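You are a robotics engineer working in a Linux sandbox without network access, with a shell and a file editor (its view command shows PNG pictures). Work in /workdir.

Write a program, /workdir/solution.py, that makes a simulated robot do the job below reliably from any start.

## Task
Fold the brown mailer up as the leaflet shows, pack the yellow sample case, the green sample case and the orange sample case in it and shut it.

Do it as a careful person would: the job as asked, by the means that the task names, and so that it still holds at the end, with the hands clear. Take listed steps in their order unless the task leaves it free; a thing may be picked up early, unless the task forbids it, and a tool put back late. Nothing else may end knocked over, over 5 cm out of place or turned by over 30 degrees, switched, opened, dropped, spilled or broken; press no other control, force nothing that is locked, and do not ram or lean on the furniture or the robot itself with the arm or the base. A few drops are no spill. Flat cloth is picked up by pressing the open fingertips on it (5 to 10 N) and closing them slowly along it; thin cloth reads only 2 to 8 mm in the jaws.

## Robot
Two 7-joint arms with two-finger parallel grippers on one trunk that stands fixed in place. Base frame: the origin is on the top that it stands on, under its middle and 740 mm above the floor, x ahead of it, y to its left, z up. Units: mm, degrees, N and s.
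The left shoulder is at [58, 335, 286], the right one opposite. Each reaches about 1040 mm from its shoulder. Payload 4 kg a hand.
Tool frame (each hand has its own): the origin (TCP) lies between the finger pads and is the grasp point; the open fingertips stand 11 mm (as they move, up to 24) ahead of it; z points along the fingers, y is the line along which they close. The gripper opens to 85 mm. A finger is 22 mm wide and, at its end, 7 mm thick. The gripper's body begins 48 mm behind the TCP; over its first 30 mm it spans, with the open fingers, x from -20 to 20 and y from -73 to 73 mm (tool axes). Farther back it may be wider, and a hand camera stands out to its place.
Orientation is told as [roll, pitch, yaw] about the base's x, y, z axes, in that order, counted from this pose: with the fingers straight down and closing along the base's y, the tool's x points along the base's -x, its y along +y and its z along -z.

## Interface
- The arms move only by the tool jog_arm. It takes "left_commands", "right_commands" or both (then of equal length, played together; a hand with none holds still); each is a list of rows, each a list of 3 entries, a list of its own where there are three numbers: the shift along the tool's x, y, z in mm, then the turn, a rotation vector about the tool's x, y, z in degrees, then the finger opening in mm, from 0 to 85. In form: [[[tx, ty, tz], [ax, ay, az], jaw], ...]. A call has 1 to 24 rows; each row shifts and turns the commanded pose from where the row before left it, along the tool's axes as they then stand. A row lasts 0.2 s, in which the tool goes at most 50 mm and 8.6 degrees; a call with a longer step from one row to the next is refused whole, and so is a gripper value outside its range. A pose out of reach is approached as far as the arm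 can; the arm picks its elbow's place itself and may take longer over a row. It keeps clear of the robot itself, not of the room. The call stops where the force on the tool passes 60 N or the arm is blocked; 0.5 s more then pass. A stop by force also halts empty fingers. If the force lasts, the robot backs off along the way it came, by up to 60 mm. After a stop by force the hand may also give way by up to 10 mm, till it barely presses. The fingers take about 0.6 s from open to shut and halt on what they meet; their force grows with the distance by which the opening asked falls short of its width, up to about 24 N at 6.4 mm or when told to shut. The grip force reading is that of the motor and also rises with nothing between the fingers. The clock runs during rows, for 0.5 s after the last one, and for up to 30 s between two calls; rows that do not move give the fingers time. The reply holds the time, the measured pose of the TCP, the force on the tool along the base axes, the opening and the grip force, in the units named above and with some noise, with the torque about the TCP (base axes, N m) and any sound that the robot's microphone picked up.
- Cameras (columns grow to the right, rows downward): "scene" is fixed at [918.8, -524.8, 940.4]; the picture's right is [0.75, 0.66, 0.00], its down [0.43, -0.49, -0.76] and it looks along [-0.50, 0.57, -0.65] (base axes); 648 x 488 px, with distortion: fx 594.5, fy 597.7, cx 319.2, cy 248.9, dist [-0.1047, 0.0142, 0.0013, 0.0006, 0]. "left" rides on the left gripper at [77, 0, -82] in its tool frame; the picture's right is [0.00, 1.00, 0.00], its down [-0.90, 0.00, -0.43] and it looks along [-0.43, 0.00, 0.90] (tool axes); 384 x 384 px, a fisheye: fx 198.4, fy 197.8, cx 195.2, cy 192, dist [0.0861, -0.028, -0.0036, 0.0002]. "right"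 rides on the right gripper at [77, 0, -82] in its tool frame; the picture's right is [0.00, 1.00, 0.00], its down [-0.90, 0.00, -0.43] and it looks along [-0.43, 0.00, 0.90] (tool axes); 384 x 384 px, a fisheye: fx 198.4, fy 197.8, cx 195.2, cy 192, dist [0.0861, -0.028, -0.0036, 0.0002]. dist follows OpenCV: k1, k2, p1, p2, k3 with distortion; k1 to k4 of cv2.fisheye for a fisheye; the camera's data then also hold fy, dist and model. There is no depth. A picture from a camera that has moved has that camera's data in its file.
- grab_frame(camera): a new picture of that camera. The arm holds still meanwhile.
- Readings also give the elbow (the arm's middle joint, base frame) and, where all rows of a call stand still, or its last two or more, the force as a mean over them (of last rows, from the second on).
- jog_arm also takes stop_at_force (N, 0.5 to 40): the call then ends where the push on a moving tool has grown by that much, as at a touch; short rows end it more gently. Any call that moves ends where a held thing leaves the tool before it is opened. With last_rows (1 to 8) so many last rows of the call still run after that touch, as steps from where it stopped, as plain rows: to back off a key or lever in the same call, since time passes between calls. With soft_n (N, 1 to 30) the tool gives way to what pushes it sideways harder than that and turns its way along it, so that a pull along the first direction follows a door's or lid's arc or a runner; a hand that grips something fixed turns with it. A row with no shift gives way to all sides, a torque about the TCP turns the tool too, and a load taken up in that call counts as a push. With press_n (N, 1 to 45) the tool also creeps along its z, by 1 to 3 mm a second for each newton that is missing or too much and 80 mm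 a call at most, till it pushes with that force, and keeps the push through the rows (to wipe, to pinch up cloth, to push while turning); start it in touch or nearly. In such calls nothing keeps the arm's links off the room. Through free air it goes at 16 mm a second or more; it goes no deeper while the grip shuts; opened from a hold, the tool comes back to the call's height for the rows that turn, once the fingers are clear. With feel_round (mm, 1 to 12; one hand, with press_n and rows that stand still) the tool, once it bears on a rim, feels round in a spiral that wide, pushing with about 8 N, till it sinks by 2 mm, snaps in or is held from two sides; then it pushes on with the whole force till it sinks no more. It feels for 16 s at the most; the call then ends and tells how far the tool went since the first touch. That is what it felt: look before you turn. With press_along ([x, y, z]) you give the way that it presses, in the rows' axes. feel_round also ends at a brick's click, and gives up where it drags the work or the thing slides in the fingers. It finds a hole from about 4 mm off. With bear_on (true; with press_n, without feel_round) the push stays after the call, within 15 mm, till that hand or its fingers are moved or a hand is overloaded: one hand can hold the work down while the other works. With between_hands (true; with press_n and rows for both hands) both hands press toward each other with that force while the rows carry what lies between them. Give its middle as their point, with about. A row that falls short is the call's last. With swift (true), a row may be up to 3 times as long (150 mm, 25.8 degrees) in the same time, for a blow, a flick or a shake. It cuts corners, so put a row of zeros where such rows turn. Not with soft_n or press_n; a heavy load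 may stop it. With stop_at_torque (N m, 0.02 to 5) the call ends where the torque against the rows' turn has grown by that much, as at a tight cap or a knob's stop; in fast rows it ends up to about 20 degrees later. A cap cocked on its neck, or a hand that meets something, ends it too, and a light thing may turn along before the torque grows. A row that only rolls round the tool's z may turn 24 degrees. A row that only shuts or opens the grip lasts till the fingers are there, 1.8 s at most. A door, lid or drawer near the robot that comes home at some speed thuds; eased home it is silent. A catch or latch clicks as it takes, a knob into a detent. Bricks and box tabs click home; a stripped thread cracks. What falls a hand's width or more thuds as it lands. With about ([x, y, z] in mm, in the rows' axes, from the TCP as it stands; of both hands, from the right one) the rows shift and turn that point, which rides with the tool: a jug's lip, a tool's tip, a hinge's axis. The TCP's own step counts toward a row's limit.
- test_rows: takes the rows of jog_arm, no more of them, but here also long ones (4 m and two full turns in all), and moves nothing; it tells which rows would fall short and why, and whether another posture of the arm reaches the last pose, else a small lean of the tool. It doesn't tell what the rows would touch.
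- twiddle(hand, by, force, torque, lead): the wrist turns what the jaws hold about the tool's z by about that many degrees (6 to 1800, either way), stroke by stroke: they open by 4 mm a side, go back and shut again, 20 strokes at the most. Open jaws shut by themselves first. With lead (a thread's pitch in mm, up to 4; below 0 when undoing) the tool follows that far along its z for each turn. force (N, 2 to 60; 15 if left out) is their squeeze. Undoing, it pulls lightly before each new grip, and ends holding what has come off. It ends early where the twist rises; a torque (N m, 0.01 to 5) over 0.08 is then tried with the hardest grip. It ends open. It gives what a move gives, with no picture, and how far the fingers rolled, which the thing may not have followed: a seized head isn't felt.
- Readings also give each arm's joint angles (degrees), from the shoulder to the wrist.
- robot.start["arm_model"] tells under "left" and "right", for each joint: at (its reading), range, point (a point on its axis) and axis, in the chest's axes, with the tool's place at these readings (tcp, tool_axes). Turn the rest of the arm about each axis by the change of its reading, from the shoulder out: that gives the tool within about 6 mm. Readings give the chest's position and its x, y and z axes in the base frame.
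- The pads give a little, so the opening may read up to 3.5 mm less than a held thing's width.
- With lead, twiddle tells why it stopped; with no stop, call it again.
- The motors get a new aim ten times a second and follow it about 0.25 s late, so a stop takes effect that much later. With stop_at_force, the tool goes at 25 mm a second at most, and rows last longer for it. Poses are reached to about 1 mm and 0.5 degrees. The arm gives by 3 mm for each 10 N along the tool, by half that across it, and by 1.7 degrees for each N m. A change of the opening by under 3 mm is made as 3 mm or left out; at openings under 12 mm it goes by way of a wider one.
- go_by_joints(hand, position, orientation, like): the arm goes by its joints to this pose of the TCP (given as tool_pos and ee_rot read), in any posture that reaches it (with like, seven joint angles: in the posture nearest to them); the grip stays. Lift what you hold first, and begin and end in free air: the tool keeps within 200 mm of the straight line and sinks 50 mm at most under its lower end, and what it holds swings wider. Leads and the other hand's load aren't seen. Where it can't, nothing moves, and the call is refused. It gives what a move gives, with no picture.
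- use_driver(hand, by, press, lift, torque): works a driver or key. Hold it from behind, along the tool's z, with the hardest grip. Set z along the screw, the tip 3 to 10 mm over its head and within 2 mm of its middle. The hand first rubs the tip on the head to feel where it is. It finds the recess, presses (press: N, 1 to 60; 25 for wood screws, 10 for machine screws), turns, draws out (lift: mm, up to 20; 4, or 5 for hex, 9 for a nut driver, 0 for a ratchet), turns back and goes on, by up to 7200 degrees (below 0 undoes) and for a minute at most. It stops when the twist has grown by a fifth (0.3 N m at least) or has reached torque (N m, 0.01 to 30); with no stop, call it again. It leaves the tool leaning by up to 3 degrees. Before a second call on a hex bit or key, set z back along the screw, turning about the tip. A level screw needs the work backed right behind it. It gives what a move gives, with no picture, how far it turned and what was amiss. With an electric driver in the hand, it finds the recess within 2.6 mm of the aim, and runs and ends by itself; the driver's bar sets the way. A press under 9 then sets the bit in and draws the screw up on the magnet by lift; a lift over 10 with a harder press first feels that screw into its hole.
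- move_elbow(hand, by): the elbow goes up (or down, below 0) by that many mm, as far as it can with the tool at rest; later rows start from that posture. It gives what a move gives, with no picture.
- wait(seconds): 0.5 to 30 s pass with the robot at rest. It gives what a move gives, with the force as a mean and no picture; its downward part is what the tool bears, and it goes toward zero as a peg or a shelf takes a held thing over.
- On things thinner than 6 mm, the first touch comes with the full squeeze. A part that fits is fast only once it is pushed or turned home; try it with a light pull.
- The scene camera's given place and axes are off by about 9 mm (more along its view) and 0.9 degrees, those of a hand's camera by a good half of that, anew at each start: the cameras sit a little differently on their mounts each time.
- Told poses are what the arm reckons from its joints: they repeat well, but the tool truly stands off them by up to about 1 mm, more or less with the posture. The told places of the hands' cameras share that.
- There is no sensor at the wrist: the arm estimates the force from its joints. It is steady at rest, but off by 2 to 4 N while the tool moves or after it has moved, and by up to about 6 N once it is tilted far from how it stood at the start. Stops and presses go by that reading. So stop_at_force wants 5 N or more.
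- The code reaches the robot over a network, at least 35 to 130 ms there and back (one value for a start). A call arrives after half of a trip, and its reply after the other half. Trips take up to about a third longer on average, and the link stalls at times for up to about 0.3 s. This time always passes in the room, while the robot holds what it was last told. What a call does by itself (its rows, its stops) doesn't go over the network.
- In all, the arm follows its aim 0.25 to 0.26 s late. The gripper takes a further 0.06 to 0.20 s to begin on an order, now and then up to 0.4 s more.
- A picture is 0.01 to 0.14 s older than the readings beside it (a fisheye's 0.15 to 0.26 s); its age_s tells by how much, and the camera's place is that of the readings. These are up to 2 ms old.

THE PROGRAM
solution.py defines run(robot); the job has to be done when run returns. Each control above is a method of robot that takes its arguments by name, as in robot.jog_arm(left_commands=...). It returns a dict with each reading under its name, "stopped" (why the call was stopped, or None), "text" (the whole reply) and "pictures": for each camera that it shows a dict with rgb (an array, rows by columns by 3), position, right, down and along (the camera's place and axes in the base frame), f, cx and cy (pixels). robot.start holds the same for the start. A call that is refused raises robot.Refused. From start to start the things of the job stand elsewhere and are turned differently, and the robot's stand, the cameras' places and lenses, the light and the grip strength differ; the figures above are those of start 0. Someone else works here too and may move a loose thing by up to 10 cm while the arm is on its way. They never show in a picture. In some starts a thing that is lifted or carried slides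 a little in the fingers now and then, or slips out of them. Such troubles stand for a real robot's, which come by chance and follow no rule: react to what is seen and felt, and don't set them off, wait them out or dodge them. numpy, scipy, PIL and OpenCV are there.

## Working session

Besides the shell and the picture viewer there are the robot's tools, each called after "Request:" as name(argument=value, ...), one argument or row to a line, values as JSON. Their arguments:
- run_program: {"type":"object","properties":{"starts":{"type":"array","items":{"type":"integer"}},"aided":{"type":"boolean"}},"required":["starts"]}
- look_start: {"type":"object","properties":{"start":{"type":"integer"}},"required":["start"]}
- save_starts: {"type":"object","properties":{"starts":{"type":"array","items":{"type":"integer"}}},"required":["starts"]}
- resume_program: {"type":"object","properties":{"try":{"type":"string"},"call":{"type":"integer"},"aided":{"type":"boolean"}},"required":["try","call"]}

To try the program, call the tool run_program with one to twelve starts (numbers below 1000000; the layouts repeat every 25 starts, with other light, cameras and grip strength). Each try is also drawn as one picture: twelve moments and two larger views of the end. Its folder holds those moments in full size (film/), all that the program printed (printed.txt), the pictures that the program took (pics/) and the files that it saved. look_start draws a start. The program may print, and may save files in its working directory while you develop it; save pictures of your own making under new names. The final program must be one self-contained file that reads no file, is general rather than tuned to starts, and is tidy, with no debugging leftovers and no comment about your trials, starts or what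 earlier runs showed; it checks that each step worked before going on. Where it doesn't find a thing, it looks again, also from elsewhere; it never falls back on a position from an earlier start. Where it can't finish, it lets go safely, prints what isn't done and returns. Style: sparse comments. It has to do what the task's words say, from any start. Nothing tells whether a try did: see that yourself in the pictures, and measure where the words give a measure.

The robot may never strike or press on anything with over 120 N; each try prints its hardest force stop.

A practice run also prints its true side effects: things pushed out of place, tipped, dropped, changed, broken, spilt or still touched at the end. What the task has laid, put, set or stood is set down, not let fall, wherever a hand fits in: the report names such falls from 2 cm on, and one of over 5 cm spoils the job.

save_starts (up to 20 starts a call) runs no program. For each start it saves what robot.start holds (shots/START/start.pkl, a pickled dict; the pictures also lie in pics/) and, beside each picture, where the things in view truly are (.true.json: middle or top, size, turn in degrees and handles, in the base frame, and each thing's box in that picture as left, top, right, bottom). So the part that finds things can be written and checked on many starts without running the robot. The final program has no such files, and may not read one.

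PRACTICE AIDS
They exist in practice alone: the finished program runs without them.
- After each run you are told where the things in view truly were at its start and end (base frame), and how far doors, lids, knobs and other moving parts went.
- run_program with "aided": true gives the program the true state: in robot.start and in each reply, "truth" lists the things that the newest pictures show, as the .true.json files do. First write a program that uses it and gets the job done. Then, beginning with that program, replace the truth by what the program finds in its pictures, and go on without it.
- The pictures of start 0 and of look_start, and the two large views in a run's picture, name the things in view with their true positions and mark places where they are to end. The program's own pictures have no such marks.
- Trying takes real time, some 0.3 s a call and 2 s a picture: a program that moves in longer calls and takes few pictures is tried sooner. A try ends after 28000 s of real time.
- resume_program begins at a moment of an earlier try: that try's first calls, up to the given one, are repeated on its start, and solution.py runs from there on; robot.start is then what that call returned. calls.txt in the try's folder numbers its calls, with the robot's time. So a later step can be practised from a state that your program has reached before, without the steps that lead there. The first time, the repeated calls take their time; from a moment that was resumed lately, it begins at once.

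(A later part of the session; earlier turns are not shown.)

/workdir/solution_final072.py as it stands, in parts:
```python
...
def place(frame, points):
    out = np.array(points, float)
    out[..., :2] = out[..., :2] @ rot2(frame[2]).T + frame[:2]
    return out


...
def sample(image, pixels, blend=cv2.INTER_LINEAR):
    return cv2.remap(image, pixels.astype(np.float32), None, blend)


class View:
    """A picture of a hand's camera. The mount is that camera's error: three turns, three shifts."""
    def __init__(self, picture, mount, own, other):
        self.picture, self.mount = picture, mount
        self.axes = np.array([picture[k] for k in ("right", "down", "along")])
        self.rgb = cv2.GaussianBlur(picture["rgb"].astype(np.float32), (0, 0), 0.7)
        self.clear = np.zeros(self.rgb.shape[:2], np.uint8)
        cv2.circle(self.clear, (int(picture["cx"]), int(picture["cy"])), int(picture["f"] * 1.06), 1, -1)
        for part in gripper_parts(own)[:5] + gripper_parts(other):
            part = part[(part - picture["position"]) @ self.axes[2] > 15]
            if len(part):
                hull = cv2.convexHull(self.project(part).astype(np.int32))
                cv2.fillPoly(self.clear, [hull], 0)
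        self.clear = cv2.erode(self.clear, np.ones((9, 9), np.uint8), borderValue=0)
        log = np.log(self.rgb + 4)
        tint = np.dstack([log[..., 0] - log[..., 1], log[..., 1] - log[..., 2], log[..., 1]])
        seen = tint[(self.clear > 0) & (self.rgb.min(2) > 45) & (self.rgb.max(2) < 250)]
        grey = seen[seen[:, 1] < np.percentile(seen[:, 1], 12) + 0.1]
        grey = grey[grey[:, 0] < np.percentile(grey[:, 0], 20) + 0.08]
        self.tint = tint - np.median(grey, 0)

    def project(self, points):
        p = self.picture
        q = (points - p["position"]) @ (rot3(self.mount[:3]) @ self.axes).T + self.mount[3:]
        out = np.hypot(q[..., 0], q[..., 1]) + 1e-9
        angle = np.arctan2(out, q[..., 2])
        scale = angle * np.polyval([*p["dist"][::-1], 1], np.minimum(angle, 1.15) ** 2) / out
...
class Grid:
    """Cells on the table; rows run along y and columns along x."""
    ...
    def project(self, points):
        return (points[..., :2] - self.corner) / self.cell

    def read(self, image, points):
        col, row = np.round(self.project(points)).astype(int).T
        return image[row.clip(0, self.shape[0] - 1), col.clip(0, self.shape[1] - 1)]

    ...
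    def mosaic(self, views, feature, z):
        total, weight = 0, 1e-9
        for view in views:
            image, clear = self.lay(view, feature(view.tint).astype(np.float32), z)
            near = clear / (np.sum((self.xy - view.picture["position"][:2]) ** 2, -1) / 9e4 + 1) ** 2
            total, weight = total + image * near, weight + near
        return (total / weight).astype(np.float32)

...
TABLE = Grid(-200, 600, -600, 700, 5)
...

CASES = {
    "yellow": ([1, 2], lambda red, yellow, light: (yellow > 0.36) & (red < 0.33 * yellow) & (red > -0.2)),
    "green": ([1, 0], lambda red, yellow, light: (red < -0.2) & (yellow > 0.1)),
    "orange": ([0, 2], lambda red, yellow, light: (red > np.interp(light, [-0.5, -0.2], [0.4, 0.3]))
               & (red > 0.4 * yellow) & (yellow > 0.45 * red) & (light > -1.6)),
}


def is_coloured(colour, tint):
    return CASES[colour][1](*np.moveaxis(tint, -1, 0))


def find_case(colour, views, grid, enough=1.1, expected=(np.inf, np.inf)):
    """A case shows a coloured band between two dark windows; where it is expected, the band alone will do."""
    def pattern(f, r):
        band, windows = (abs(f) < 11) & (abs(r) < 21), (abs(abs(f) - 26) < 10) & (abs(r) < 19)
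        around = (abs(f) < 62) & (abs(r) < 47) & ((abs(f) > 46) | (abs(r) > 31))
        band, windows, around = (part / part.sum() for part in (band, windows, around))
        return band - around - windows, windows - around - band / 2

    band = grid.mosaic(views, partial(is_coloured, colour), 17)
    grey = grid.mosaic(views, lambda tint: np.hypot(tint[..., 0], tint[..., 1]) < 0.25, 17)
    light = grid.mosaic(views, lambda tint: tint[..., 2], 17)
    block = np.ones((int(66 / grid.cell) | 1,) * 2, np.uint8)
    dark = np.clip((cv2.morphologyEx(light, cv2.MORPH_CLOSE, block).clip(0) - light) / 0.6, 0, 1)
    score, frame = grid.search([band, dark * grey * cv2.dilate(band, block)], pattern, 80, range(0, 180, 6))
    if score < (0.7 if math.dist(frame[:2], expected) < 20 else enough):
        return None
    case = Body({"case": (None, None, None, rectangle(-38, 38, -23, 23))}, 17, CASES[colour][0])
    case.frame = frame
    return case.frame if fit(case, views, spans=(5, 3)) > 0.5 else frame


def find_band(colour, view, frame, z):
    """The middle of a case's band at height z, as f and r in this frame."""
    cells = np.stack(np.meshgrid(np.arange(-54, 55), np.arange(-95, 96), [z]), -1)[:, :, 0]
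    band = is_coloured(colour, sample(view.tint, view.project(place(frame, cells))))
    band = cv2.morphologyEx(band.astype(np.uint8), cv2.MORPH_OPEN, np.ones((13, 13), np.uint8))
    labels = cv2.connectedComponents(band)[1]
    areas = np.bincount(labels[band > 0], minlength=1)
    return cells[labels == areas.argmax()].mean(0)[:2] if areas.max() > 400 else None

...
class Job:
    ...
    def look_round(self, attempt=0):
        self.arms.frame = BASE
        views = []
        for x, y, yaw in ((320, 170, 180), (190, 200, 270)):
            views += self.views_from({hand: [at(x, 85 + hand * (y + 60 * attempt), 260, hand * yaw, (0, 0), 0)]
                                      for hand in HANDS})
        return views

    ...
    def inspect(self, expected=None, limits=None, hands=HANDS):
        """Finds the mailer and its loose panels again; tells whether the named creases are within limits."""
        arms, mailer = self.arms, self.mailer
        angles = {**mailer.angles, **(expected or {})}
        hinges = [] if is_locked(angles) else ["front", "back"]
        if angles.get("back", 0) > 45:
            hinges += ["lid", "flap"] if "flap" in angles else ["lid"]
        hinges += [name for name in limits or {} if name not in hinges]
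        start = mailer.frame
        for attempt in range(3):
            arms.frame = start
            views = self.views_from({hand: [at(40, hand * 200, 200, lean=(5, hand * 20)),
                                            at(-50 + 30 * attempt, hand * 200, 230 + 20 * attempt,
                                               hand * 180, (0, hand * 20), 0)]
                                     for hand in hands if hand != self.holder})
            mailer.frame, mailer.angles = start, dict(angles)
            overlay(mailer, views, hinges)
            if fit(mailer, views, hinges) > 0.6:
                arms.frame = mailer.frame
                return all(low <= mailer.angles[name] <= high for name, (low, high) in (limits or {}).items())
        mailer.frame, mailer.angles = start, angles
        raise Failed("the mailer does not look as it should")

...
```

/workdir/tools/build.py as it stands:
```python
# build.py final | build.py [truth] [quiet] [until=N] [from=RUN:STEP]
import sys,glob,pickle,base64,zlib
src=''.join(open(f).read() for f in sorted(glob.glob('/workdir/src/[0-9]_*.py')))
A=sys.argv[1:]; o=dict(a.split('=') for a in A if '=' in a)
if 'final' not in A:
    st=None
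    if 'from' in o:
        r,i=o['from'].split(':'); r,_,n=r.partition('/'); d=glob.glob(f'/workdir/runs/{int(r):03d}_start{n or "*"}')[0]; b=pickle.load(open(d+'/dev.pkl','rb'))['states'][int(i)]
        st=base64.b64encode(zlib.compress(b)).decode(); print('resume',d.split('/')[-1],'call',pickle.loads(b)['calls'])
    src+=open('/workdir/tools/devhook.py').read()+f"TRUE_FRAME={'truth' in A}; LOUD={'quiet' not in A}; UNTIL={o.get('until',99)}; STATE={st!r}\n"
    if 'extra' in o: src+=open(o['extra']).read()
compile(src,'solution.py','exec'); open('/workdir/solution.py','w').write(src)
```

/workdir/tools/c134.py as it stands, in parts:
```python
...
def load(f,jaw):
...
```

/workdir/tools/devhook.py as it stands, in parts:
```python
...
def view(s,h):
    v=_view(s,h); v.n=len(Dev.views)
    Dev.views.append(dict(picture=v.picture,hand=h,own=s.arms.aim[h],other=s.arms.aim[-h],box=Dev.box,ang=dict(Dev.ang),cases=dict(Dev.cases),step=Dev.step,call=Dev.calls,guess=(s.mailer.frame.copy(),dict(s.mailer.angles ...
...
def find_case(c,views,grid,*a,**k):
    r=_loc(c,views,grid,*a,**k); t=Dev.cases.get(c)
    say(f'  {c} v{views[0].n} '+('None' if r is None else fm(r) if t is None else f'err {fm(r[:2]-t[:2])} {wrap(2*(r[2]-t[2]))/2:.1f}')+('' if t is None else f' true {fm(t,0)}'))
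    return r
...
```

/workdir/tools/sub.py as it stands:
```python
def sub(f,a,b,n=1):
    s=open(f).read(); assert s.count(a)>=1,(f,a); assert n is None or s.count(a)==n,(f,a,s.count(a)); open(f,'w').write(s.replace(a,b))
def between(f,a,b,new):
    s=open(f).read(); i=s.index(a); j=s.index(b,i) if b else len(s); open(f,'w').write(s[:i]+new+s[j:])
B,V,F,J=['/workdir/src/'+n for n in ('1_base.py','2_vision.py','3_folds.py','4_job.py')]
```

```bash
cd /workdir; cat > /tmp/e.py <<'E'
exec(open('/workdir/tools/sub.py').read())
sub(V,'''        self.tint = tint - np.median(grey, 0)
''','''        self.tint = tint - np.median(grey, 0)
        # Where the red channel is clipped, red is taken to go with yellow as it does nearby.
        red, yellow, clipped = self.tint[..., 0], self.tint[..., 1], self.rgb[..., 0] > 245
        weight = ~clipped * yellow.clip(0) ** 2
        near_red, near_yellow = (cv2.GaussianBlur(weight * part, (0, 0), 5) for part in (red, yellow))
        red[clipped] = np.maximum(red, yellow * near_red / (near_yellow + 1e-4))[clipped]
''')
sub(V,'''CASES = {
    "yellow": ([1, 2], lambda red, yellow, light: (yellow > 0.36) & (red < 0.33 * yellow) & (red > -0.2)),
    "green": ([1, 0], lambda red, yellow, light: (red < -0.2) & (yellow > 0.1)),
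    "orange": ([0, 2], lambda red, yellow, light: (red > np.interp(light, [-0.5, -0.2], [0.4, 0.3]))
               & (red > 0.4 * yellow) & (yellow > 0.45 * red) & (light > -1.6)),
}


def is_coloured(colour, tint):
    return CASES[colour][1](*np.moveaxis(tint, -1, 0))
''','''CASES = {"yellow": [1, 2], "green": [1, 0], "orange": [0, 2]}


def likeness(colour, tint):
    """From 0 to 1: how much of this colour each pixel has."""
    red, yellow, light = np.moveaxis(tint, -1, 0)
    if colour == "yellow":
        margin, hue = yellow - 0.36, (red < 0.33 * yellow) & (red > -0.2)
    elif colour == "green":
        margin, hue = -0.2 - red, yellow > 0.1
    else:
        margin = red - np.interp(light, [-0.5, -0.2], [0.4, 0.3])
        hue = (red > 0.4 * yellow) & (yellow > 0.45 * red) & (light > -1.6)
    return np.clip(1 + margin / 0.12, 0, 1) * hue
''')
sub(V,'partial(is_coloured, colour)','partial(likeness, colour)')
sub(V,'17, CASES[colour][0])','17, CASES[colour])')
sub(V,'''    band = is_coloured(colour, sample(view.tint, view.project(place(frame, cells))))
''','''    band = likeness(colour, sample(view.tint, view.project(place(frame, cells)))) == 1
''')
E
python3 /tmp/e.py; grep -n "is_coloured\|CASES\[" src/*.py tools/devhook.py; time python3 tools/casebench.py src
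```

```text
src/2_vision.py:319:    case = Body({"case": (None, None, None, rectangle(-38, 38, -23, 23))}, 17, CASES[colour])
plain  yellow med 1.52 <1.1:  1 <.8:  0 low 7:1.10 138:1.20 128:1.23 100:1.24 off [] false 
plain  green  med 1.39 <1.1:  0 <.8:  0 low 111:1.10 108:1.11 148:1.13 65:1.14 off [101] false 
plain  orange med 1.49 <1.1:  0 <.8:  0 low 100:1.15 26:1.16 132:1.17 73:1.22 off [] false 
bright yellow med 1.52 <1.1:  2 <.8:  0 low 72:0.95 112:1.08 138:1.12 56:1.23 off [] false 
bright green  med 1.45 <1.1:  4 <.8:  0 low 134:0.88 83:1.01 106:1.09 111:1.10 off [101] false 
bright orange med 1.50 <1.1:  0 <.8:  0 low 100:1.11 132:1.17 26:1.17 7:1.28 off [] false 
warm   yellow med 1.53 <1.1:  0 <.8:  0 low 72:1.12 138:1.16 112:1.23 52:1.24 off [] false 
warm   green  med 1.44 <1.1:  4 <.8:  0 low 134:0.87 83:1.01 106:1.08 111:1.09 off [101] false 
warm   orange med 1.51 <1.1:  0 <.8:  0 low 100:1.12 132:1.17 26:1.18 138:1.27 off [] false 
dim    yellow med 1.49 <1.1:  1 <.8:  0 low 7:0.98 107:1.18 138:1.20 0:1.22 off [] false 
dim    green  med 1.35 <1.1:  2 <.8:  0 low 113:1.01 69:1.07 108:1.10 148:1.12 off [] false 
dim    orange med 1.46 <1.1:  4 <.8:  1 low 139:0.76 73:1.05 26:1.06 100:1.10 off [] false 
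real	4m8.217s
user	7m58.592s
sys	0m2.966s
```

```bash
cd /workdir; cat > /tmp/e.py <<'E'
exec(open('/workdir/tools/sub.py').read())
sub(V,'''    if colour == "yellow":
        margin, hue = yellow - 0.36, (red < 0.33 * yellow) & (red > -0.2)
    elif colour == "green":
        margin, hue = -0.2 - red, yellow > 0.1
    else:
''','''    if colour == "green":
        return (red < -0.2) & (yellow > 0.1)
    if colour == "yellow":
        margin, hue = yellow - 0.36, (red < 0.33 * yellow) & (red > -0.2)
    else:
''')
sub(J,'''        for attempt in range(3):
            views = views or self.look_round(attempt)
            frame = find_case(colour, views, Grid(-100, 480, -460, 600, 4), 1.1 - 0.1 * attempt)
            if frame is not None:
                self.cases[colour] = frame
                return
            views = None
''','''        """Each further look is from elsewhere and settles for a weaker match."""
        looks = []
        for attempt, enough in enumerate((1.1, 0.95, 0.8)):
            looks.insert(0, views if views and not attempt else self.look_round(attempt))
            for look in looks:
                frame = find_case(colour, look, Grid(-100, 480, -460, 600, 4), enough)
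                if frame is not None:
                    self.cases[colour] = frame
                    return
''')
E
python3 /tmp/e.py; cat tools/devhook.py | sed -n 1,47p; cat tools/lg
```

```text
# ================= development hooks
import pickle, base64, time as _time, traceback
SHORT={'front wall':'front','back wall':'back','lid':'lid','tuck flap':'flap'}
for s_,c_ in ((-1,'left'),(1,'right')):
    for n_,k_ in (('front ear','front ear'),('back ear','back ear'),('outer wall','outer'),('wall top','top'),('inner wall','inner'),('lid wing','wing')): SHORT[c_+' '+n_]=(k_,s_)
def sn(k): return k[0].upper() if k in('front','back','lid') else 'T' if k=='flap' else ''.join(w[0] for w in k[0].split())+'+-'[k[1]<0]
def fm(v,n=1): return ' '.join(f'{x:.{n}f}' for x in v)
class Dev:
    joints=[]; step=''; calls=0; box=None; ang={}; fresh={}; cases={}; views=[]; log=[]; t=0; tilt=0
class Spy:
    def __init__(s,r): s.r=r; s.start=r.start; s.Refused=r.Refused; s.note(r.start)
    def note(s,r):
        Dev.t=r.get('time',Dev.t); fresh={}
        for t in r.get('truth',[]):
            if t['name']=='brown mailer': Dev.box=np.array([*t['centre'][:2],wrap(t['yaw']-90)]); Dev.tilt=t['tilt']
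            if t['name'].startswith('brown mailer ') and 'now' in t: fresh[SHORT[t['name'][13:]]]=t['now']
            if t['name'].endswith('sample case') and 'centre' in t and not t['name'].startswith('goal'): Dev.cases[t['name'].split()[0]]=np.array([*t['centre'][:2],t['yaw'],t['centre'][2],t['tilt']])
        Dev.ang.update(fresh); Dev.fresh=fresh or Dev.fresh
    def __getattr__(s,n):
        def f(**k):
            r=getattr(s.r,n)(**k); Dev.calls+=1; s.note(r)
            extra=[l for l in r['text'].split('\n') if l and not l.startswith(('time','left_','right_','chest','left joints','right joints','stopped','heard'))]
            if n=='test_rows': note(f'test {r["text"][:300]!r}')
            elif r.get('stopped') or (extra and n=='jog_arm'): say(f'  call {Dev.calls} {str(r.get("stopped"))[:110]} {" / ".join(extra)[:160]}')
            if n in('jog_arm','go_by_joints'):
                note(f'{Dev.calls} {Dev.t:.0f}s '+' '.join(f"{h[0]}({fm(r[h+'_tool_pos'],0)}) F({fm(r[h+'_contact_force'],0)}) g{r[h+'_finger_gap']:.0f}" for h in HANDS.values() if h+'_commands' in k or k.get('hand')==h)+f" {r.get('heard') or ''} | "+state())
                Dev.joints.append((Dev.calls,Dev.step,n,[r[h+'_joint angles'] for h in HANDS.values()],'out of reach' in r['text']))
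            return r
        return f
def state(): return '' if Dev.box is None else f'{fm(Dev.box,0)} t{Dev.tilt} '+' '.join(f'{sn(k)}={v:.0f}' for k,v in sorted(Dev.fresh.items(),key=lambda p:sn(p[0])) if abs(v)>1.4)
def note(t): Dev.log.append(t)
def say(t): note(t); (print if LOUD else len)(t)
_view,_fit,_loc,_pick=Job.view,fit,find_case,Job.pick
def view(s,h):
    v=_view(s,h); v.n=len(Dev.views)
    Dev.views.append(dict(picture=v.picture,hand=h,own=s.arms.aim[h],other=s.arms.aim[-h],box=Dev.box,ang=dict(Dev.ang),cases=dict(Dev.cases),step=Dev.step,call=Dev.calls,guess=(s.mailer.frame.copy(),dict(s.mailer.angles)),mount=s.mounts[h].copy())); return v
Job.view=view
def fit(body,views,hinges=(),mounts=(),**k):
    q=_fit(body,views,hinges,mounts,**k)
    if 'lid' in body.panels:
        e=f'err {fm(wrap(body.frame-Dev.box))} t{Dev.tilt}' if Dev.box is not None else fm(body.frame)
        say(f'  fit v{views[0].n} q={q:.2f} {e} '+' '.join(f'{sn(k)}={body.angles[k]:.0f}/{Dev.ang.get(k,0):.0f}' for k in hinges)+''.join(' m('+fm(m)+')' for m in mounts))
        if TRUE_FRAME and Dev.box is not None and not mounts:
            body.frame=Dev.box.copy(); body.angles.update({k:Dev.ang.get(k,0) for k in hinges}); return 1
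    return q
#!/bin/bash
# lg RUN_startN 'from pattern' [lines]
sed -n "/$2/,\$p" /workdir/runs/$1/log.txt | grep -v -E "^  File|^    |None stops so far|^Traceback|^$" | sed -E 's/ (be|fe|i|o|t)[+-]=[-0-9]+//g' | cut -c1-150 | head -${3:-30}
```

```bash
cd /workdir; cat > tools/x_gain.py <<'E'

_View=View.__init__
def _init(self,picture,*a):
    if 'gained' not in picture:
        picture=dict(picture,gained=1,rgb=np.clip(picture['rgb']*np.array((1.35,1.2,1.07)),0,255).astype(np.uint8))
    _View(self,picture,*a)
View.__init__=_init
E
python3 tools/build.py quiet extra=tools/x_gain.py
```

```text
(no output)
```

Request:
run_program(
  starts=[138,57,56,72,134,94],
  aided=true,
)

```text
start 138: the program ran to its end; ended at 811 s after 383 calls; force stops 0; side effects: none; picture: runs/073_start138/film.png
truly, at the start (base frame, mm): brown mailer middle [194.0, 11.0, 2.0], turned 102.0 degrees; yellow sample case middle [323.0, -291.0, 9.0], turned 141.0 degrees; brown mailer inside top [190.0, 11.0, 3.0], turned 102.0 degrees; green sample case middle [181.0, -290.0, 9.0], turned -118.0 degrees; orange sample case middle [326.0, 311.0, 9.0], turned -48.0 degrees; brown mailer left front ear middle [301.0, -87.0, 2.0], turned to -0.0 degrees (shut 90.0, open 0.0); brown mailer left inner wall middle [236.0, -183.0, 2.0], turned to 0.0 degrees (shut 90.0, open 0.0); red cord reel middle [260.0, -425.0, 15.0], turned 90.0 degrees; brown mailer left wall top middle [229.0, -150.0, 2.0], turned to 0.0 degrees (shut 90.0, open 0.0); brown mailer left outer wall middle [221.0, -116.0, 2.0], turned to -0.0 degrees (shut 90.0, open 0.0); brown mailer front wall middle [277.0, 30.0, 2.0], turned to 0.0 degrees (shut 90.0, open 0.0); brown mailer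 right front ear middle [250.0, 145.0, 2.0], turned to -0.0 degrees (shut 90.0, open 0.0)
truly, at the end (base frame, mm): brown mailer right wall top middle [338.0, 184.0, 65.0], turned to 83.8 degrees (shut 90.0, open 0.0); brown mailer left wall top middle [341.0, -6.0, 65.0], turned to 83.4 degrees (shut 90.0, open 0.0); brown mailer right outer wall middle [338.0, 187.0, 33.0], turned to 89.6 degrees (shut 90.0, open 0.0); brown mailer right lid wing middle [337.0, 175.0, 39.0], turned to 92.7 degrees (shut 90.0, open 0.0); brown mailer left outer wall middle [342.0, -10.0, 33.0], turned to 89.6 degrees (shut 90.0, open 0.0); brown mailer left lid wing middle [340.0, 2.0, 39.0], turned to 90.6 degrees (shut 90.0, open 0.0); brown mailer right inner wall middle [338.0, 180.0, 34.0], turned to 95.5 degrees (shut 90.0, open 0.0); brown mailer left inner wall middle [341.0, -2.0, 34.0], turned to 95.9 degrees (shut 90.0, open 0.0); brown mailer lid middle [340.0, 89.0, 62.0], turned to 91.4 degrees (shut 90.0, open 0.0); brown mailer back wall middle [287.0, 88.0, 33.0], turned to 91.2 degrees (shut 90.0, open 0.0); brown mailer front wall middle [394.0, 90.0, 33.0], turned to 89.2 degrees (shut 90.0, open 0.0); red cord reel middle [260.0, -425.0, 15.0], turned 90.0 degrees; rod knob middle [150.0, -430.0, 11.0], turned -90.0 degrees
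truly, parts that move: brown mailer left front ear turns from 90 (shut) to 0 (open) degrees: -0 at the start, -12.3 to 157.3 on the way, 89.5 at the end; brown mailer left inner wall turns from 90 (shut) to 0 (open) degrees: 0 at the start, 0 to 109.3 on the way, 95.9 at the end; brown mailer left wall top turns from 90 (shut) to 0 (open) degrees: 0 at the start, -0.4 to 98.7 on the way, 83.4 at the end; brown mailer left outer wall turns from 90 (shut) to 0 (open) degrees: -0 at the start, -0 to 90.4 on the way, 89.6 at the end; brown mailer front wall turns from 90 (shut) to 0 (open) degrees: 0 at the start, 0 to 140.9 on the way, 89.2 at the end; brown mailer right front ear turns from 90 (shut) to 0 (open) degrees: -0 at the start, -12.3 to 158.6 on the way, 89.5 at the end; brown mailer right inner wall turns from 90 (shut) to 0 (open) degrees: 0 at the start, 0 to 109.8 on the way, 95.5 at the end; brown mailer left back ear turns from 90 (shut) to 0 (open) degrees: 0 at the start, -64.2 to 156.5 on the way, 89.5 at the end
DONE

start 57: the program ran to its end; ended at 831 s after 393 calls; force stops 0; side effects: none; picture: runs/073_start57/film.png
truly, at the start (base frame, mm): brown mailer middle [239.0, 94.0, 2.0], turned 90.0 degrees; yellow sample case middle [79.0, -123.0, 9.0], turned 1.0 degrees; brown mailer inside top [235.0, 94.0, 3.0], turned 90.0 degrees; green sample case middle [149.0, -209.0, 9.0], turned 148.0 degrees; orange sample case middle [297.0, 413.0, 9.0], turned 151.0 degrees; brown mailer right front ear middle [323.0, 213.0, 2.0], turned to -0.0 degrees (shut 90.0, open 0.0); brown mailer right wall top middle [239.0, 259.0, 2.0], turned to 0.0 degrees (shut 90.0, open 0.0); brown mailer right inner wall middle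 [239.0, 293.0, 2.0], turned to 0.0 degrees (shut 90.0, open 0.0); brown mailer right outer wall middle [239.0, 224.0, 2.0], turned to -0.0 degrees (shut 90.0, open 0.0); brown mailer left front ear middle [323.0, -25.0, 2.0], turned to -0.0 degrees (shut 90.0, open 0.0); brown mailer front wall middle [324.0, 94.0, 2.0], turned to 0.0 degrees (shut 90.0, open 0.0); brown mailer right back ear middle [155.0, 213.0, 2.0], turned to 0.0 degrees (shut 90.0, open 0.0); brown mailer left wall top middle [239.0, -71.0, 2.0], turned to 0.0 degrees (shut 90.0, open 0.0); brown mailer left inner wall middle [239.0, -105.0, 2.0], turned to 0.0 degrees (shut 90.0, open 0.0); brown mailer left outer wall middle [239.0, -36.0, 2.0], turned to -0.0 degrees (shut 90.0, open 0.0); brown mailer back wall middle [153.0, 94.0, 2.0], turned to -0.0 degrees (shut 90.0, open 0.0)
truly, at the end (base frame, mm): brown mailer right wall top middle [333.0, 189.0, 65.0], turned to 86.7 degrees (shut 90.0, open 0.0); brown mailer left wall top middle [333.0, -2.0, 65.0], turned to 82.0 degrees (shut 90.0, open 0.0); brown mailer right outer wall middle [333.0, 192.0, 33.0], turned to 89.6 degrees (shut 90.0, open 0.0); brown mailer right lid wing middle [332.0, 180.0, 39.0], turned to 92.4 degrees (shut 90.0, open 0.0); brown mailer left outer wall middle [333.0, -5.0, 33.0], turned to 89.6 degrees (shut 90.0, open 0.0); brown mailer left lid wing middle [332.0, 7.0, 39.0], turned to 92.0 degrees (shut 90.0, open 0.0); brown mailer right inner wall middle [333.0, 185.0, 34.0], turned to 92.7 degrees (shut 90.0, open 0.0); brown mailer left inner wall middle [333.0, 2.0, 35.0], turned to 97.3 degrees (shut 90.0, open 0.0); brown mailer lid middle [333.0, 93.0, 62.0], turned to 91.3 degrees (shut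 90.0, open 0.0); brown mailer back wall middle [280.0, 94.0, 33.0], turned to 91.2 degrees (shut 90.0, open 0.0); brown mailer tuck flap middle [384.0, 93.0, 32.0], turned to 88.2 degrees (shut 90.0, open 0.0); brown mailer front wall middle [387.0, 93.0, 33.0], turned to 89.2 degrees (shut 90.0, open 0.0); red cord reel middle [260.0, -375.0, 15.0], turned 90.0 degrees; rod knob middle [150.0, -380.0, 11.0], turned -90.0 degrees; blue cord reel middle [230.0, -475.0, 15.0], turned 90.0 degrees
truly, parts that move: brown mailer right front ear turns from 90 (shut) to 0 (open) degrees: -0 at the start, -14.6 to 157.9 on the way, 89.5 at the end; brown mailer right wall top turns from 90 (shut) to 0 (open) degrees: 0 at the start, 0 to 98.6 on the way, 86.7 at the end; brown mailer right inner wall turns from 90 (shut) to 0 (open) degrees: 0 at the start, -0.1 to 109 on the way, 92.7 at the end; brown mailer right outer wall turns from 90 (shut) to 0 (open) degrees: -0 at the start, -0 to 90.4 on the way, 89.6 at the end; brown mailer left front ear turns from 90 (shut) to 0 (open) degrees: -0 at the start, -14.6 to 156.3 on the way, 89.5 at the end; brown mailer front wall turns from 90 (shut) to 0 (open) degrees: 0 at the start, 0 to 142 on the way, 89.2 at the end; brown mailer right back ear turns from 90 (shut) to 0 (open) degrees: 0 at the start, -65.2 to 163.9 on the way, 89.5 at the end; brown mailer left wall top turns from 90 (shut) to 0 (open) degrees: 0 at the start, -0.5 to 98.8 on the way, 82 at the end
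DONE

start 56: the program ran to its end; ended at 819 s after 389 calls; force stops 0; side effects: none; picture: runs/073_start56/film.png
truly, at the start (base frame, mm): brown mailer middle [202.0, 83.0, 2.0], turned 76.0 degrees; yellow sample case middle [303.0, -204.0, 9.0], turned -20.0 degrees; brown mailer inside top [198.0, 84.0, 3.0], turned 76.0 degrees; green sample case middle [92.0, -230.0, 9.0], turned 34.0 degrees; orange sample case middle [193.0, 459.0, 9.0], turned 65.0 degrees; brown mailer right front ear middle [313.0, 177.0, 2.0], turned to -0.0 degrees (shut 90.0, open 0.0); brown mailer right inner wall middle [251.0, 276.0, 2.0], turned to 0.0 degrees (shut 90.0, open 0.0); brown mailer left front ear middle [255.0, -53.0, 2.0], turned to -0.0 degrees (shut 90.0, open 0.0); brown mailer right wall top middle [243.0, 242.0, 2.0], turned to 0.0 degrees (shut 90.0, open 0.0); brown mailer front wall middle [285.0, 62.0, 2.0], turned to 0.0 degrees (shut 90.0, open 0.0); brown mailer right outer wall middle [234.0, 209.0, 2.0], turned to -0.0 degrees (shut 90.0, open 0.0); brown mailer left outer wall middle [170.0, -43.0, 2.0], turned to -0.0 degrees (shut 90.0, open 0.0); brown mailer left wall top middle [162.0, -77.0, 2.0], turned to 0.0 degrees (shut 90.0, open 0.0); red cord reel middle [260.0, -325.0, 15.0], turned 90.0 degrees
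truly, at the end (base frame, mm): brown mailer right wall top middle [336.0, 183.0, 65.0], turned to 85.5 degrees (shut 90.0, open 0.0); brown mailer left wall top middle [333.0, -7.0, 65.0], turned to 82.5 degrees (shut 90.0, open 0.0); brown mailer right outer wall middle [336.0, 187.0, 33.0], turned to 89.6 degrees (shut 90.0, open 0.0); brown mailer left outer wall middle [333.0, -10.0, 33.0], turned to 89.6 degrees (shut 90.0, open 0.0); brown mailer right lid wing middle [335.0, 174.0, 39.0], turned to 92.0 degrees (shut 90.0, open 0.0); brown mailer left lid wing middle [332.0, 2.0, 39.0], turned to 91.4 degrees (shut 90.0, open 0.0); brown mailer left inner wall middle [333.0, -3.0, 34.0], turned to 96.8 degrees (shut 90.0, open 0.0); brown mailer right inner wall middle [336.0, 179.0, 34.0], turned to 93.8 degrees (shut 90.0, open 0.0); brown mailer lid middle [334.0, 88.0, 62.0], turned to 91.4 degrees (shut 90.0, open 0.0); brown mailer back wall middle [281.0, 89.0, 33.0], turned to 91.1 degrees (shut 90.0, open 0.0); red cord reel middle [260.0, -325.0, 15.0], turned 90.0 degrees; brown mailer front wall middle [389.0, 87.0, 33.0], turned to 89.3 degrees (shut 90.0, open 0.0); rod knob middle [150.0, -330.0, 11.0], turned -90.0 degrees; blue cord reel middle [230.0, -425.0, 15.0], turned 90.0 degrees; yellow cord reel middle [110.0, -420.0, 15.0], turned 90.0 degrees
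truly, parts that move: brown mailer right front ear turns from 90 (shut) to 0 (open) degrees: -0 at the start, -14.1 to 157.6 on the way, 89.5 at the end; brown mailer right inner wall turns from 90 (shut) to 0 (open) degrees: 0 at the start, 0 to 108.8 on the way, 93.8 at the end; brown mailer left front ear turns from 90 (shut) to 0 (open) degrees: -0 at the start, -14.1 to 159 on the way, 89.5 at the end; brown mailer right wall top turns from 90 (shut) to 0 (open) degrees: 0 at the start, 0 to 98.7 on the way, 85.5 at the end; brown mailer front wall turns from 90 (shut) to 0 (open) degrees: 0 at the start, 0 to 141.7 on the way, 89.3 at the end; brown mailer right outer wall turns from 90 (shut) to 0 (open) degrees: -0 at the start, -0 to 90.3 on the way, 89.6 at the end; brown mailer left outer wall turns from 90 (shut) to 0 (open) degrees: -0 at the start, -0 to 90.4 on the way, 89.6 at the end; brown mailer left wall top turns from 90 (shut) to 0 (open) degrees: 0 at the start, -0.4 to 98.2 on the way, 82.5 at the end
DONE

start 72: the program ran to its end; ended at 496 s after 212 calls; force stops 0; side effects: none; picture: runs/073_start72/film.png
truly, at the start (base frame, mm): brown mailer middle [212.0, 52.0, 2.0], turned 95.0 degrees; yellow sample case middle [207.0, -273.0, 9.0], turned -35.0 degrees; brown mailer inside top [208.0, 52.0, 3.0], turned 95.0 degrees; green sample case middle [118.0, -183.0, 9.0], turned -175.0 degrees; orange sample case middle [173.0, 348.0, 9.0], turned 93.0 degrees; brown mailer right front ear middle [285.0, 178.0, 2.0], turned to -0.0 degrees (shut 90.0, open 0.0); brown mailer left front ear middle [307.0, -58.0, 2.0], turned to -0.0 degrees (shut 90.0, open 0.0); red cord reel middle [260.0, -375.0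, 15.0], turned 90.0 degrees; brown mailer left inner wall middle [230.0, -146.0, 2.0], turned to 0.0 degrees (shut 90.0, open 0.0); brown mailer left wall top middle [227.0, -112.0, 2.0], turned to 0.0 degrees (shut 90.0, open 0.0); brown mailer front wall middle [297.0, 60.0, 2.0], turned to 0.0 degrees (shut 90.0, open 0.0); brown mailer right inner wall middle [194.0, 251.0, 2.0], turned to 0.0 degrees (shut 90.0, open 0.0); brown mailer right wall top middle [197.0, 217.0, 2.0], turned to 0.0 degrees (shut 90.0, open 0.0); brown mailer left outer wall middle [224.0, -77.0, 2.0], turned to -0.0 degrees (shut 90.0, open 0.0); brown mailer right outer wall middle [200.0, 182.0, 2.0], turned to -0.0 degrees (shut 90.0, open 0.0)
truly, at the end (base frame, mm): brown mailer middle [329.0, 89.0, 2.0], turned 91.0 degrees; yellow sample case middle [207.0, -273.0, 9.0], turned -35.0 degrees; brown mailer inside top [325.0, 89.0, 3.0], turned 91.0 degrees; green sample case middle [118.0, -183.0, 9.0], turned -175.0 degrees; orange sample case middle [173.0, 348.0, 9.0], turned 93.0 degrees; brown mailer right lid wing middle [272.0, 198.0, 117.0], turned to 0.1 degrees (shut 90.0, open 0.0); brown mailer left lid wing middle [276.0, -22.0, 117.0], turned to 0.4 degrees (shut 90.0, open 0.0); brown mailer tuck flap middle [274.0, 88.0, 197.0], turned to -0.0 degrees (shut 90.0, open 0.0); brown mailer left wall top middle [331.0, -6.0, 65.0], turned to 80.7 degrees (shut 90.0, open 0.0); brown mailer right wall top middle [327.0, 184.0, 65.0], turned to 84.9 degrees (shut 90.0, open 0.0); brown mailer lid middle [274.0, 88.0, 117.0], turned to 0.3 degrees (shut 90.0, open 0.0); brown mailer right outer wall middle [327.0, 187.0, 33.0], turned to 89.6 degrees (shut 90.0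, open 0.0); brown mailer left outer wall middle [331.0, -10.0, 33.0], turned to 89.6 degrees (shut 90.0, open 0.0); brown mailer left inner wall middle [331.0, -3.0, 35.0], turned to 98.6 degrees (shut 90.0, open 0.0); brown mailer right inner wall middle [327.0, 180.0, 34.0], turned to 94.4 degrees (shut 90.0, open 0.0); brown mailer left front ear middle [361.0, -6.0, 32.0], turned to 89.5 degrees (shut 90.0, open 0.0)
truly, parts that move: brown mailer right front ear turns from 90 (shut) to 0 (open) degrees: -0 at the start, -13 to 157 on the way, 89.5 at the end; brown mailer left front ear turns from 90 (shut) to 0 (open) degrees: -0 at the start, -13 to 160.7 on the way, 89.5 at the end; brown mailer left inner wall turns from 90 (shut) to 0 (open) degrees: 0 at the start, 0 to 109.6 on the way, 98.6 at the end; brown mailer left wall top turns from 90 (shut) to 0 (open) degrees: 0 at the start, -0.4 to 98.8 on the way, 80.7 at the end; brown mailer front wall turns from 90 (shut) to 0 (open) degrees: 0 at the start, 0 to 141.2 on the way, 90.1 at the end; brown mailer right inner wall turns from 90 (shut) to 0 (open) degrees: 0 at the start, 0 to 109 on the way, 94.4 at the end; brown mailer right wall top turns from 90 (shut) to 0 (open) degrees: 0 at the start, 0 to 98.5 on the way, 84.9 at the end; brown mailer left outer wall turns from 90 (shut) to 0 (open) degrees: -0 at the start, -0 to 90.3 on the way, 89.6 at the end
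  ! pack the yellow case call 186: Failed('there is no room to take the yellow case')
  ! pack the yellow case call 197: Failed('there is no room to take the yellow case')
  ! pack the yellow case call 208: Failed('there is no room to take the yellow case')
GAVE UP 11 pack the yellow case there is no room to take the yellow case

start 134: the program ran to its end; ended at 909 s after 442 calls; force stops 0; side effects: none; picture: runs/073_start134/film.png
truly, at the start (base frame, mm): brown mailer middle [192.0, 161.0, 2.0], turned 56.0 degrees; yellow sample case middle [270.0, -182.0, 9.0], turned 123.0 degrees; brown mailer inside top [189.0, 163.0, 3.0], turned 56.0 degrees; green sample case middle [109.0, -219.0, 9.0], turned -23.0 degrees; orange sample case middle [198.0, 424.0, 9.0], turned -14.0 degrees; brown mailer front wall middle [263.0, 114.0, 2.0], turned to 0.0 degrees (shut 90.0, open 0.0); brown mailer right inner wall middle [302.0, 327.0, 2.0], turned to 0.0 degrees (shut 90.0, open 0.0); brown mailer left front ear middle [196.0, 15.0, 2.0], turned to -0.0 degrees (shut 90.0, open 0.0); brown mailer right front ear middle [328.0, 213.0, 2.0], turned to -0.0 degrees (shut 90.0, open 0.0); brown mailer right wall top middle [283.0, 298.0, 2.0], turned to 0.0 degrees (shut 90.0, open 0.0); brown mailer right outer wall middle [264.0, 269.0, 2.0], turned to -0.0 degrees (shut 90.0, open 0.0); brown mailer left outer wall middle [120.0, 53.0, 2.0], turned to -0.0 degrees (shut 90.0, open 0.0); brown mailer right back ear middle [188.0, 306.0, 2.0], turned to 0.0 degrees (shut 90.0, open 0.0); brown mailer left wall top middle [101.0, 23.0, 2.0], turned to 0.0 degrees (shut 90.0, open 0.0); brown mailer left inner wall middle [82.0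, -5.0, 2.0], turned to 0.0 degrees (shut 90.0, open 0.0); brown mailer back wall middle [121.0, 208.0, 2.0], turned to -0.0 degrees (shut 90.0, open 0.0)
truly, at the end (base frame, mm): brown mailer right wall top middle [333.0, 183.0, 65.0], turned to 82.9 degrees (shut 90.0, open 0.0); brown mailer left wall top middle [336.0, -7.0, 65.0], turned to 82.9 degrees (shut 90.0, open 0.0); brown mailer right outer wall middle [333.0, 187.0, 33.0], turned to 89.6 degrees (shut 90.0, open 0.0); brown mailer right lid wing middle [332.0, 174.0, 39.0], turned to 92.6 degrees (shut 90.0, open 0.0); brown mailer left outer wall middle [336.0, -10.0, 33.0], turned to 89.6 degrees (shut 90.0, open 0.0); brown mailer left lid wing middle [335.0, 2.0, 39.0], turned to 92.0 degrees (shut 90.0, open 0.0); brown mailer right inner wall middle [333.0, 180.0, 34.0], turned to 96.4 degrees (shut 90.0, open 0.0); brown mailer left inner wall middle [336.0, -3.0, 34.0], turned to 96.4 degrees (shut 90.0, open 0.0); brown mailer lid middle [334.0, 88.0, 62.0], turned to 91.3 degrees (shut 90.0, open 0.0); brown mailer back wall middle [281.0, 87.0, 33.0], turned to 91.2 degrees (shut 90.0, open 0.0); red cord reel middle [260.0, -325.0, 15.0], turned 90.0 degrees; brown mailer front wall middle [389.0, 89.0, 33.0], turned to 89.2 degrees (shut 90.0, open 0.0); rod knob middle [150.0, -330.0, 11.0], turned -90.0 degrees; blue cord reel middle [230.0, -425.0, 15.0], turned 90.0 degrees; yellow cord reel middle [110.0, -420.0, 15.0], turned 90.0 degrees
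truly, parts that move: brown mailer front wall turns from 90 (shut) to 0 (open) degrees: 0 at the start, 0 to 142 on the way, 89.2 at the end; brown mailer right inner wall turns from 90 (shut) to 0 (open) degrees: 0 at the start, 0 to 109.1 on the way, 96.4 at the end; brown mailer left front ear turns from 90 (shut) to 0 (open) degrees: -0 at the start, -14.6 to 156.1 on the way, 89.5 at the end; brown mailer right front ear turns from 90 (shut) to 0 (open) degrees: -0 at the start, -14.6 to 159.6 on the way, 89.5 at the end; brown mailer right wall top turns from 90 (shut) to 0 (open) degrees: 0 at the start, 0 to 98.8 on the way, 82.9 at the end; brown mailer right outer wall turns from 90 (shut) to 0 (open) degrees: -0 at the start, -0 to 90.2 on the way, 89.6 at the end; brown mailer left outer wall turns from 90 (shut) to 0 (open) degrees: -0 at the start, -0 to 90.4 on the way, 89.6 at the end; brown mailer right back ear turns from 90 (shut) to 0 (open) degrees: 0 at the start, -61.8 to 160.4 on the way, 89.5 at the end
DONE

start 94: the program ran to its end; ended at 816 s after 382 calls; force stops 0; side effects: none; picture: runs/073_start94/film.png
truly, at the start (base frame, mm): brown mailer middle [190.0, 36.0, 2.0], turned 89.0 degrees; yellow sample case middle [180.0, -294.0, 9.0], turned 15.0 degrees; brown mailer inside top [186.0, 36.0, 3.0], turned 89.0 degrees; green sample case middle [68.0, -193.0, 9.0], turned -164.0 degrees; orange sample case middle [191.0, 365.0, 9.0], turned 26.0 degrees; brown mailer right front ear middle [277.0, 153.0, 2.0], turned to -0.0 degrees (shut 90.0, open 0.0); brown mailer front wall middle [276.0, 34.0, 2.0], turned to 0.0 degrees (shut 90.0, open 0.0); brown mailer left front ear middle [272.0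, -85.0, 2.0], turned to -0.0 degrees (shut 90.0, open 0.0); brown mailer right outer wall middle [193.0, 166.0, 2.0], turned to -0.0 degrees (shut 90.0, open 0.0); brown mailer right wall top middle [193.0, 200.0, 2.0], turned to 0.0 degrees (shut 90.0, open 0.0); brown mailer right inner wall middle [194.0, 235.0, 2.0], turned to 0.0 degrees (shut 90.0, open 0.0); brown mailer left inner wall middle [187.0, -163.0, 2.0], turned to 0.0 degrees (shut 90.0, open 0.0); brown mailer left wall top middle [187.0, -129.0, 2.0], turned to 0.0 degrees (shut 90.0, open 0.0); brown mailer left outer wall middle [188.0, -94.0, 2.0], turned to -0.0 degrees (shut 90.0, open 0.0); red cord reel middle [260.0, -425.0, 15.0], turned 90.0 degrees
truly, at the end (base frame, mm): brown mailer left wall top middle [341.0, -8.0, 65.0], turned to 81.4 degrees (shut 90.0, open 0.0); brown mailer right wall top middle [329.0, 182.0, 65.0], turned to 83.8 degrees (shut 90.0, open 0.0); brown mailer left outer wall middle [342.0, -12.0, 33.0], turned to 89.6 degrees (shut 90.0, open 0.0); brown mailer right outer wall middle [329.0, 185.0, 33.0], turned to 89.6 degrees (shut 90.0, open 0.0); brown mailer left lid wing middle [340.0, 1.0, 39.0], turned to 93.1 degrees (shut 90.0, open 0.0); brown mailer right lid wing middle [329.0, 172.0, 39.0], turned to 93.7 degrees (shut 90.0, open 0.0); brown mailer left inner wall middle [341.0, -5.0, 35.0], turned to 97.9 degrees (shut 90.0, open 0.0); brown mailer right inner wall middle [330.0, 178.0, 34.0], turned to 95.5 degrees (shut 90.0, open 0.0); brown mailer lid middle [335.0, 87.0, 62.0], turned to 91.3 degrees (shut 90.0, open 0.0); brown mailer back wall middle [282.0, 83.0, 33.0], turned to 91.2 degrees (shut 90.0, open 0.0); brown mailer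 front wall middle [390.0, 90.0, 33.0], turned to 89.2 degrees (shut 90.0, open 0.0); red cord reel middle [260.0, -425.0, 15.0], turned 90.0 degrees; rod knob middle [150.0, -430.0, 11.0], turned -90.0 degrees
truly, parts that move: brown mailer right front ear turns from 90 (shut) to 0 (open) degrees: -0 at the start, -14 to 156.7 on the way, 89.5 at the end; brown mailer front wall turns from 90 (shut) to 0 (open) degrees: 0 at the start, 0 to 141.7 on the way, 89.2 at the end; brown mailer left front ear turns from 90 (shut) to 0 (open) degrees: -0 at the start, -14 to 157.1 on the way, 89.5 at the end; brown mailer right outer wall turns from 90 (shut) to 0 (open) degrees: -0 at the start, -0 to 90 on the way, 89.6 at the end; brown mailer right wall top turns from 90 (shut) to 0 (open) degrees: 0 at the start, 0 to 98.2 on the way, 83.8 at the end; brown mailer right inner wall turns from 90 (shut) to 0 (open) degrees: 0 at the start, -0.1 to 109 on the way, 95.5 at the end; brown mailer left inner wall turns from 90 (shut) to 0 (open) degrees: 0 at the start, -0.1 to 109.3 on the way, 97.9 at the end; brown mailer left wall top turns from 90 (shut) to 0 (open) degrees: 0 at the start, -0.4 to 99.1 on the way, 81.4 at the end
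DONE
```

```bash
cd /workdir; cat > tools/mapview.py <<'E'
import sys,glob,pickle
exec(''.join(open(f).read() for f in sorted(glob.glob('/workdir/src/[0-9]_*.py'))))
from PIL import Image
def up(im,z=2.4): return cv2.resize(np.ascontiguousarray(im.transpose(1,0,2)[::-1,::-1]),None,fx=z,fy=z,interpolation=cv2.INTER_NEAREST)
rows=[]
for a in sys.argv[1:]:
    d=pickle.load(open(glob.glob(f'/workdir/runs/{a}')[0]+'/dev.pkl','rb')); st=pickle.loads(d['states'][1])
    k=[i for i,v in enumerate(d['views']) if abs(v['picture']['position'][2]-365)<12][:4]
    vs=[View(d['views'][i]['picture'],st['mounts'][d['views'][i]['hand']],d['views'][i]['own'],d['views'][i]['other']) for i in k]
    m=np.dstack([TABLE.mosaic(vs,lambda t,c=c:next(v.rgb[...,c] for v in vs if v.tint is t),0) for c in range(3)]).astype(np.uint8)
    k=m.copy(); k[st['clutter']]=(255,0,0); k[st['bare']]=k[st['bare']]//2+np.array([0,100,0],np.uint8)
    rows.append(np.hstack([up(m),up(k)])); print(st['cases'])
Image.fromarray(np.vstack(rows)).save('/tmp/a.png')
E
python3 tools/mapview.py 073_start72 073_start138; tools/lg 073_start72 '== 11' 14
```

```text
{'yellow': array([ 206.65010496, -273.31736962,  144.78132348]), 'green': array([ 115.79568306, -183.26498662,    4.29501756]), 'orange': array([172.54983933, 349.60164424,  92.5366551 ])}
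{'yellow': array([ 323.07399268, -290.63494097,  141.7604913 ]), 'green': array([ 180.88320841, -289.6783272 ,   61.67871572]), 'orange': array([326.63085063, 312.27845181, 131.02081466])}
== 11 pack the yellow case from call 179
180 450s l(272 297 303) F(0 0 -2) g0  | 329 89 1 t0 B=89 F=90
181 452s l(349 310 304) F(-1 1 -0) g0  | 329 89 1 t0 B=89 F=90
182 454s r(384 43 60) F(-0 -0 -2) g36  | 329 89 1 t0 B=89 F=90
183 455s r(406 44 150) F(-0 0 -1) g36  | 329 89 1 t0 B=89 F=90
184 460s l(277 295 253) F(2 1 -2) g0 r(283 -121 253) F(1 0 -1) g0  | 329 89 1 t0
  fit v29 q=0.93 err 0.9 -0.2 0.2 t0 L=1/0
<run_path>.Failed: there is no room to take the yellow case
187 462s l(277 296 253) F(2 0 -2) g14  | 329 89 1 t0
188 464s l(276 301 305) F(1 2 -2) g14  | 329 89 1 t0
189 466s r(283 -121 253) F(1 0 -1) g14  | 329 89 1 t0
190 467s r(283 -126 305) F(0 -0 -1) g14  | 329 89 1 t0
191 468s l(277 301 305) F(0 1 -2) g0  | 329 89 1 t0
192 470s l(349 310 304) F(-1 0 -0) g0  | 329 89 1 t0
```

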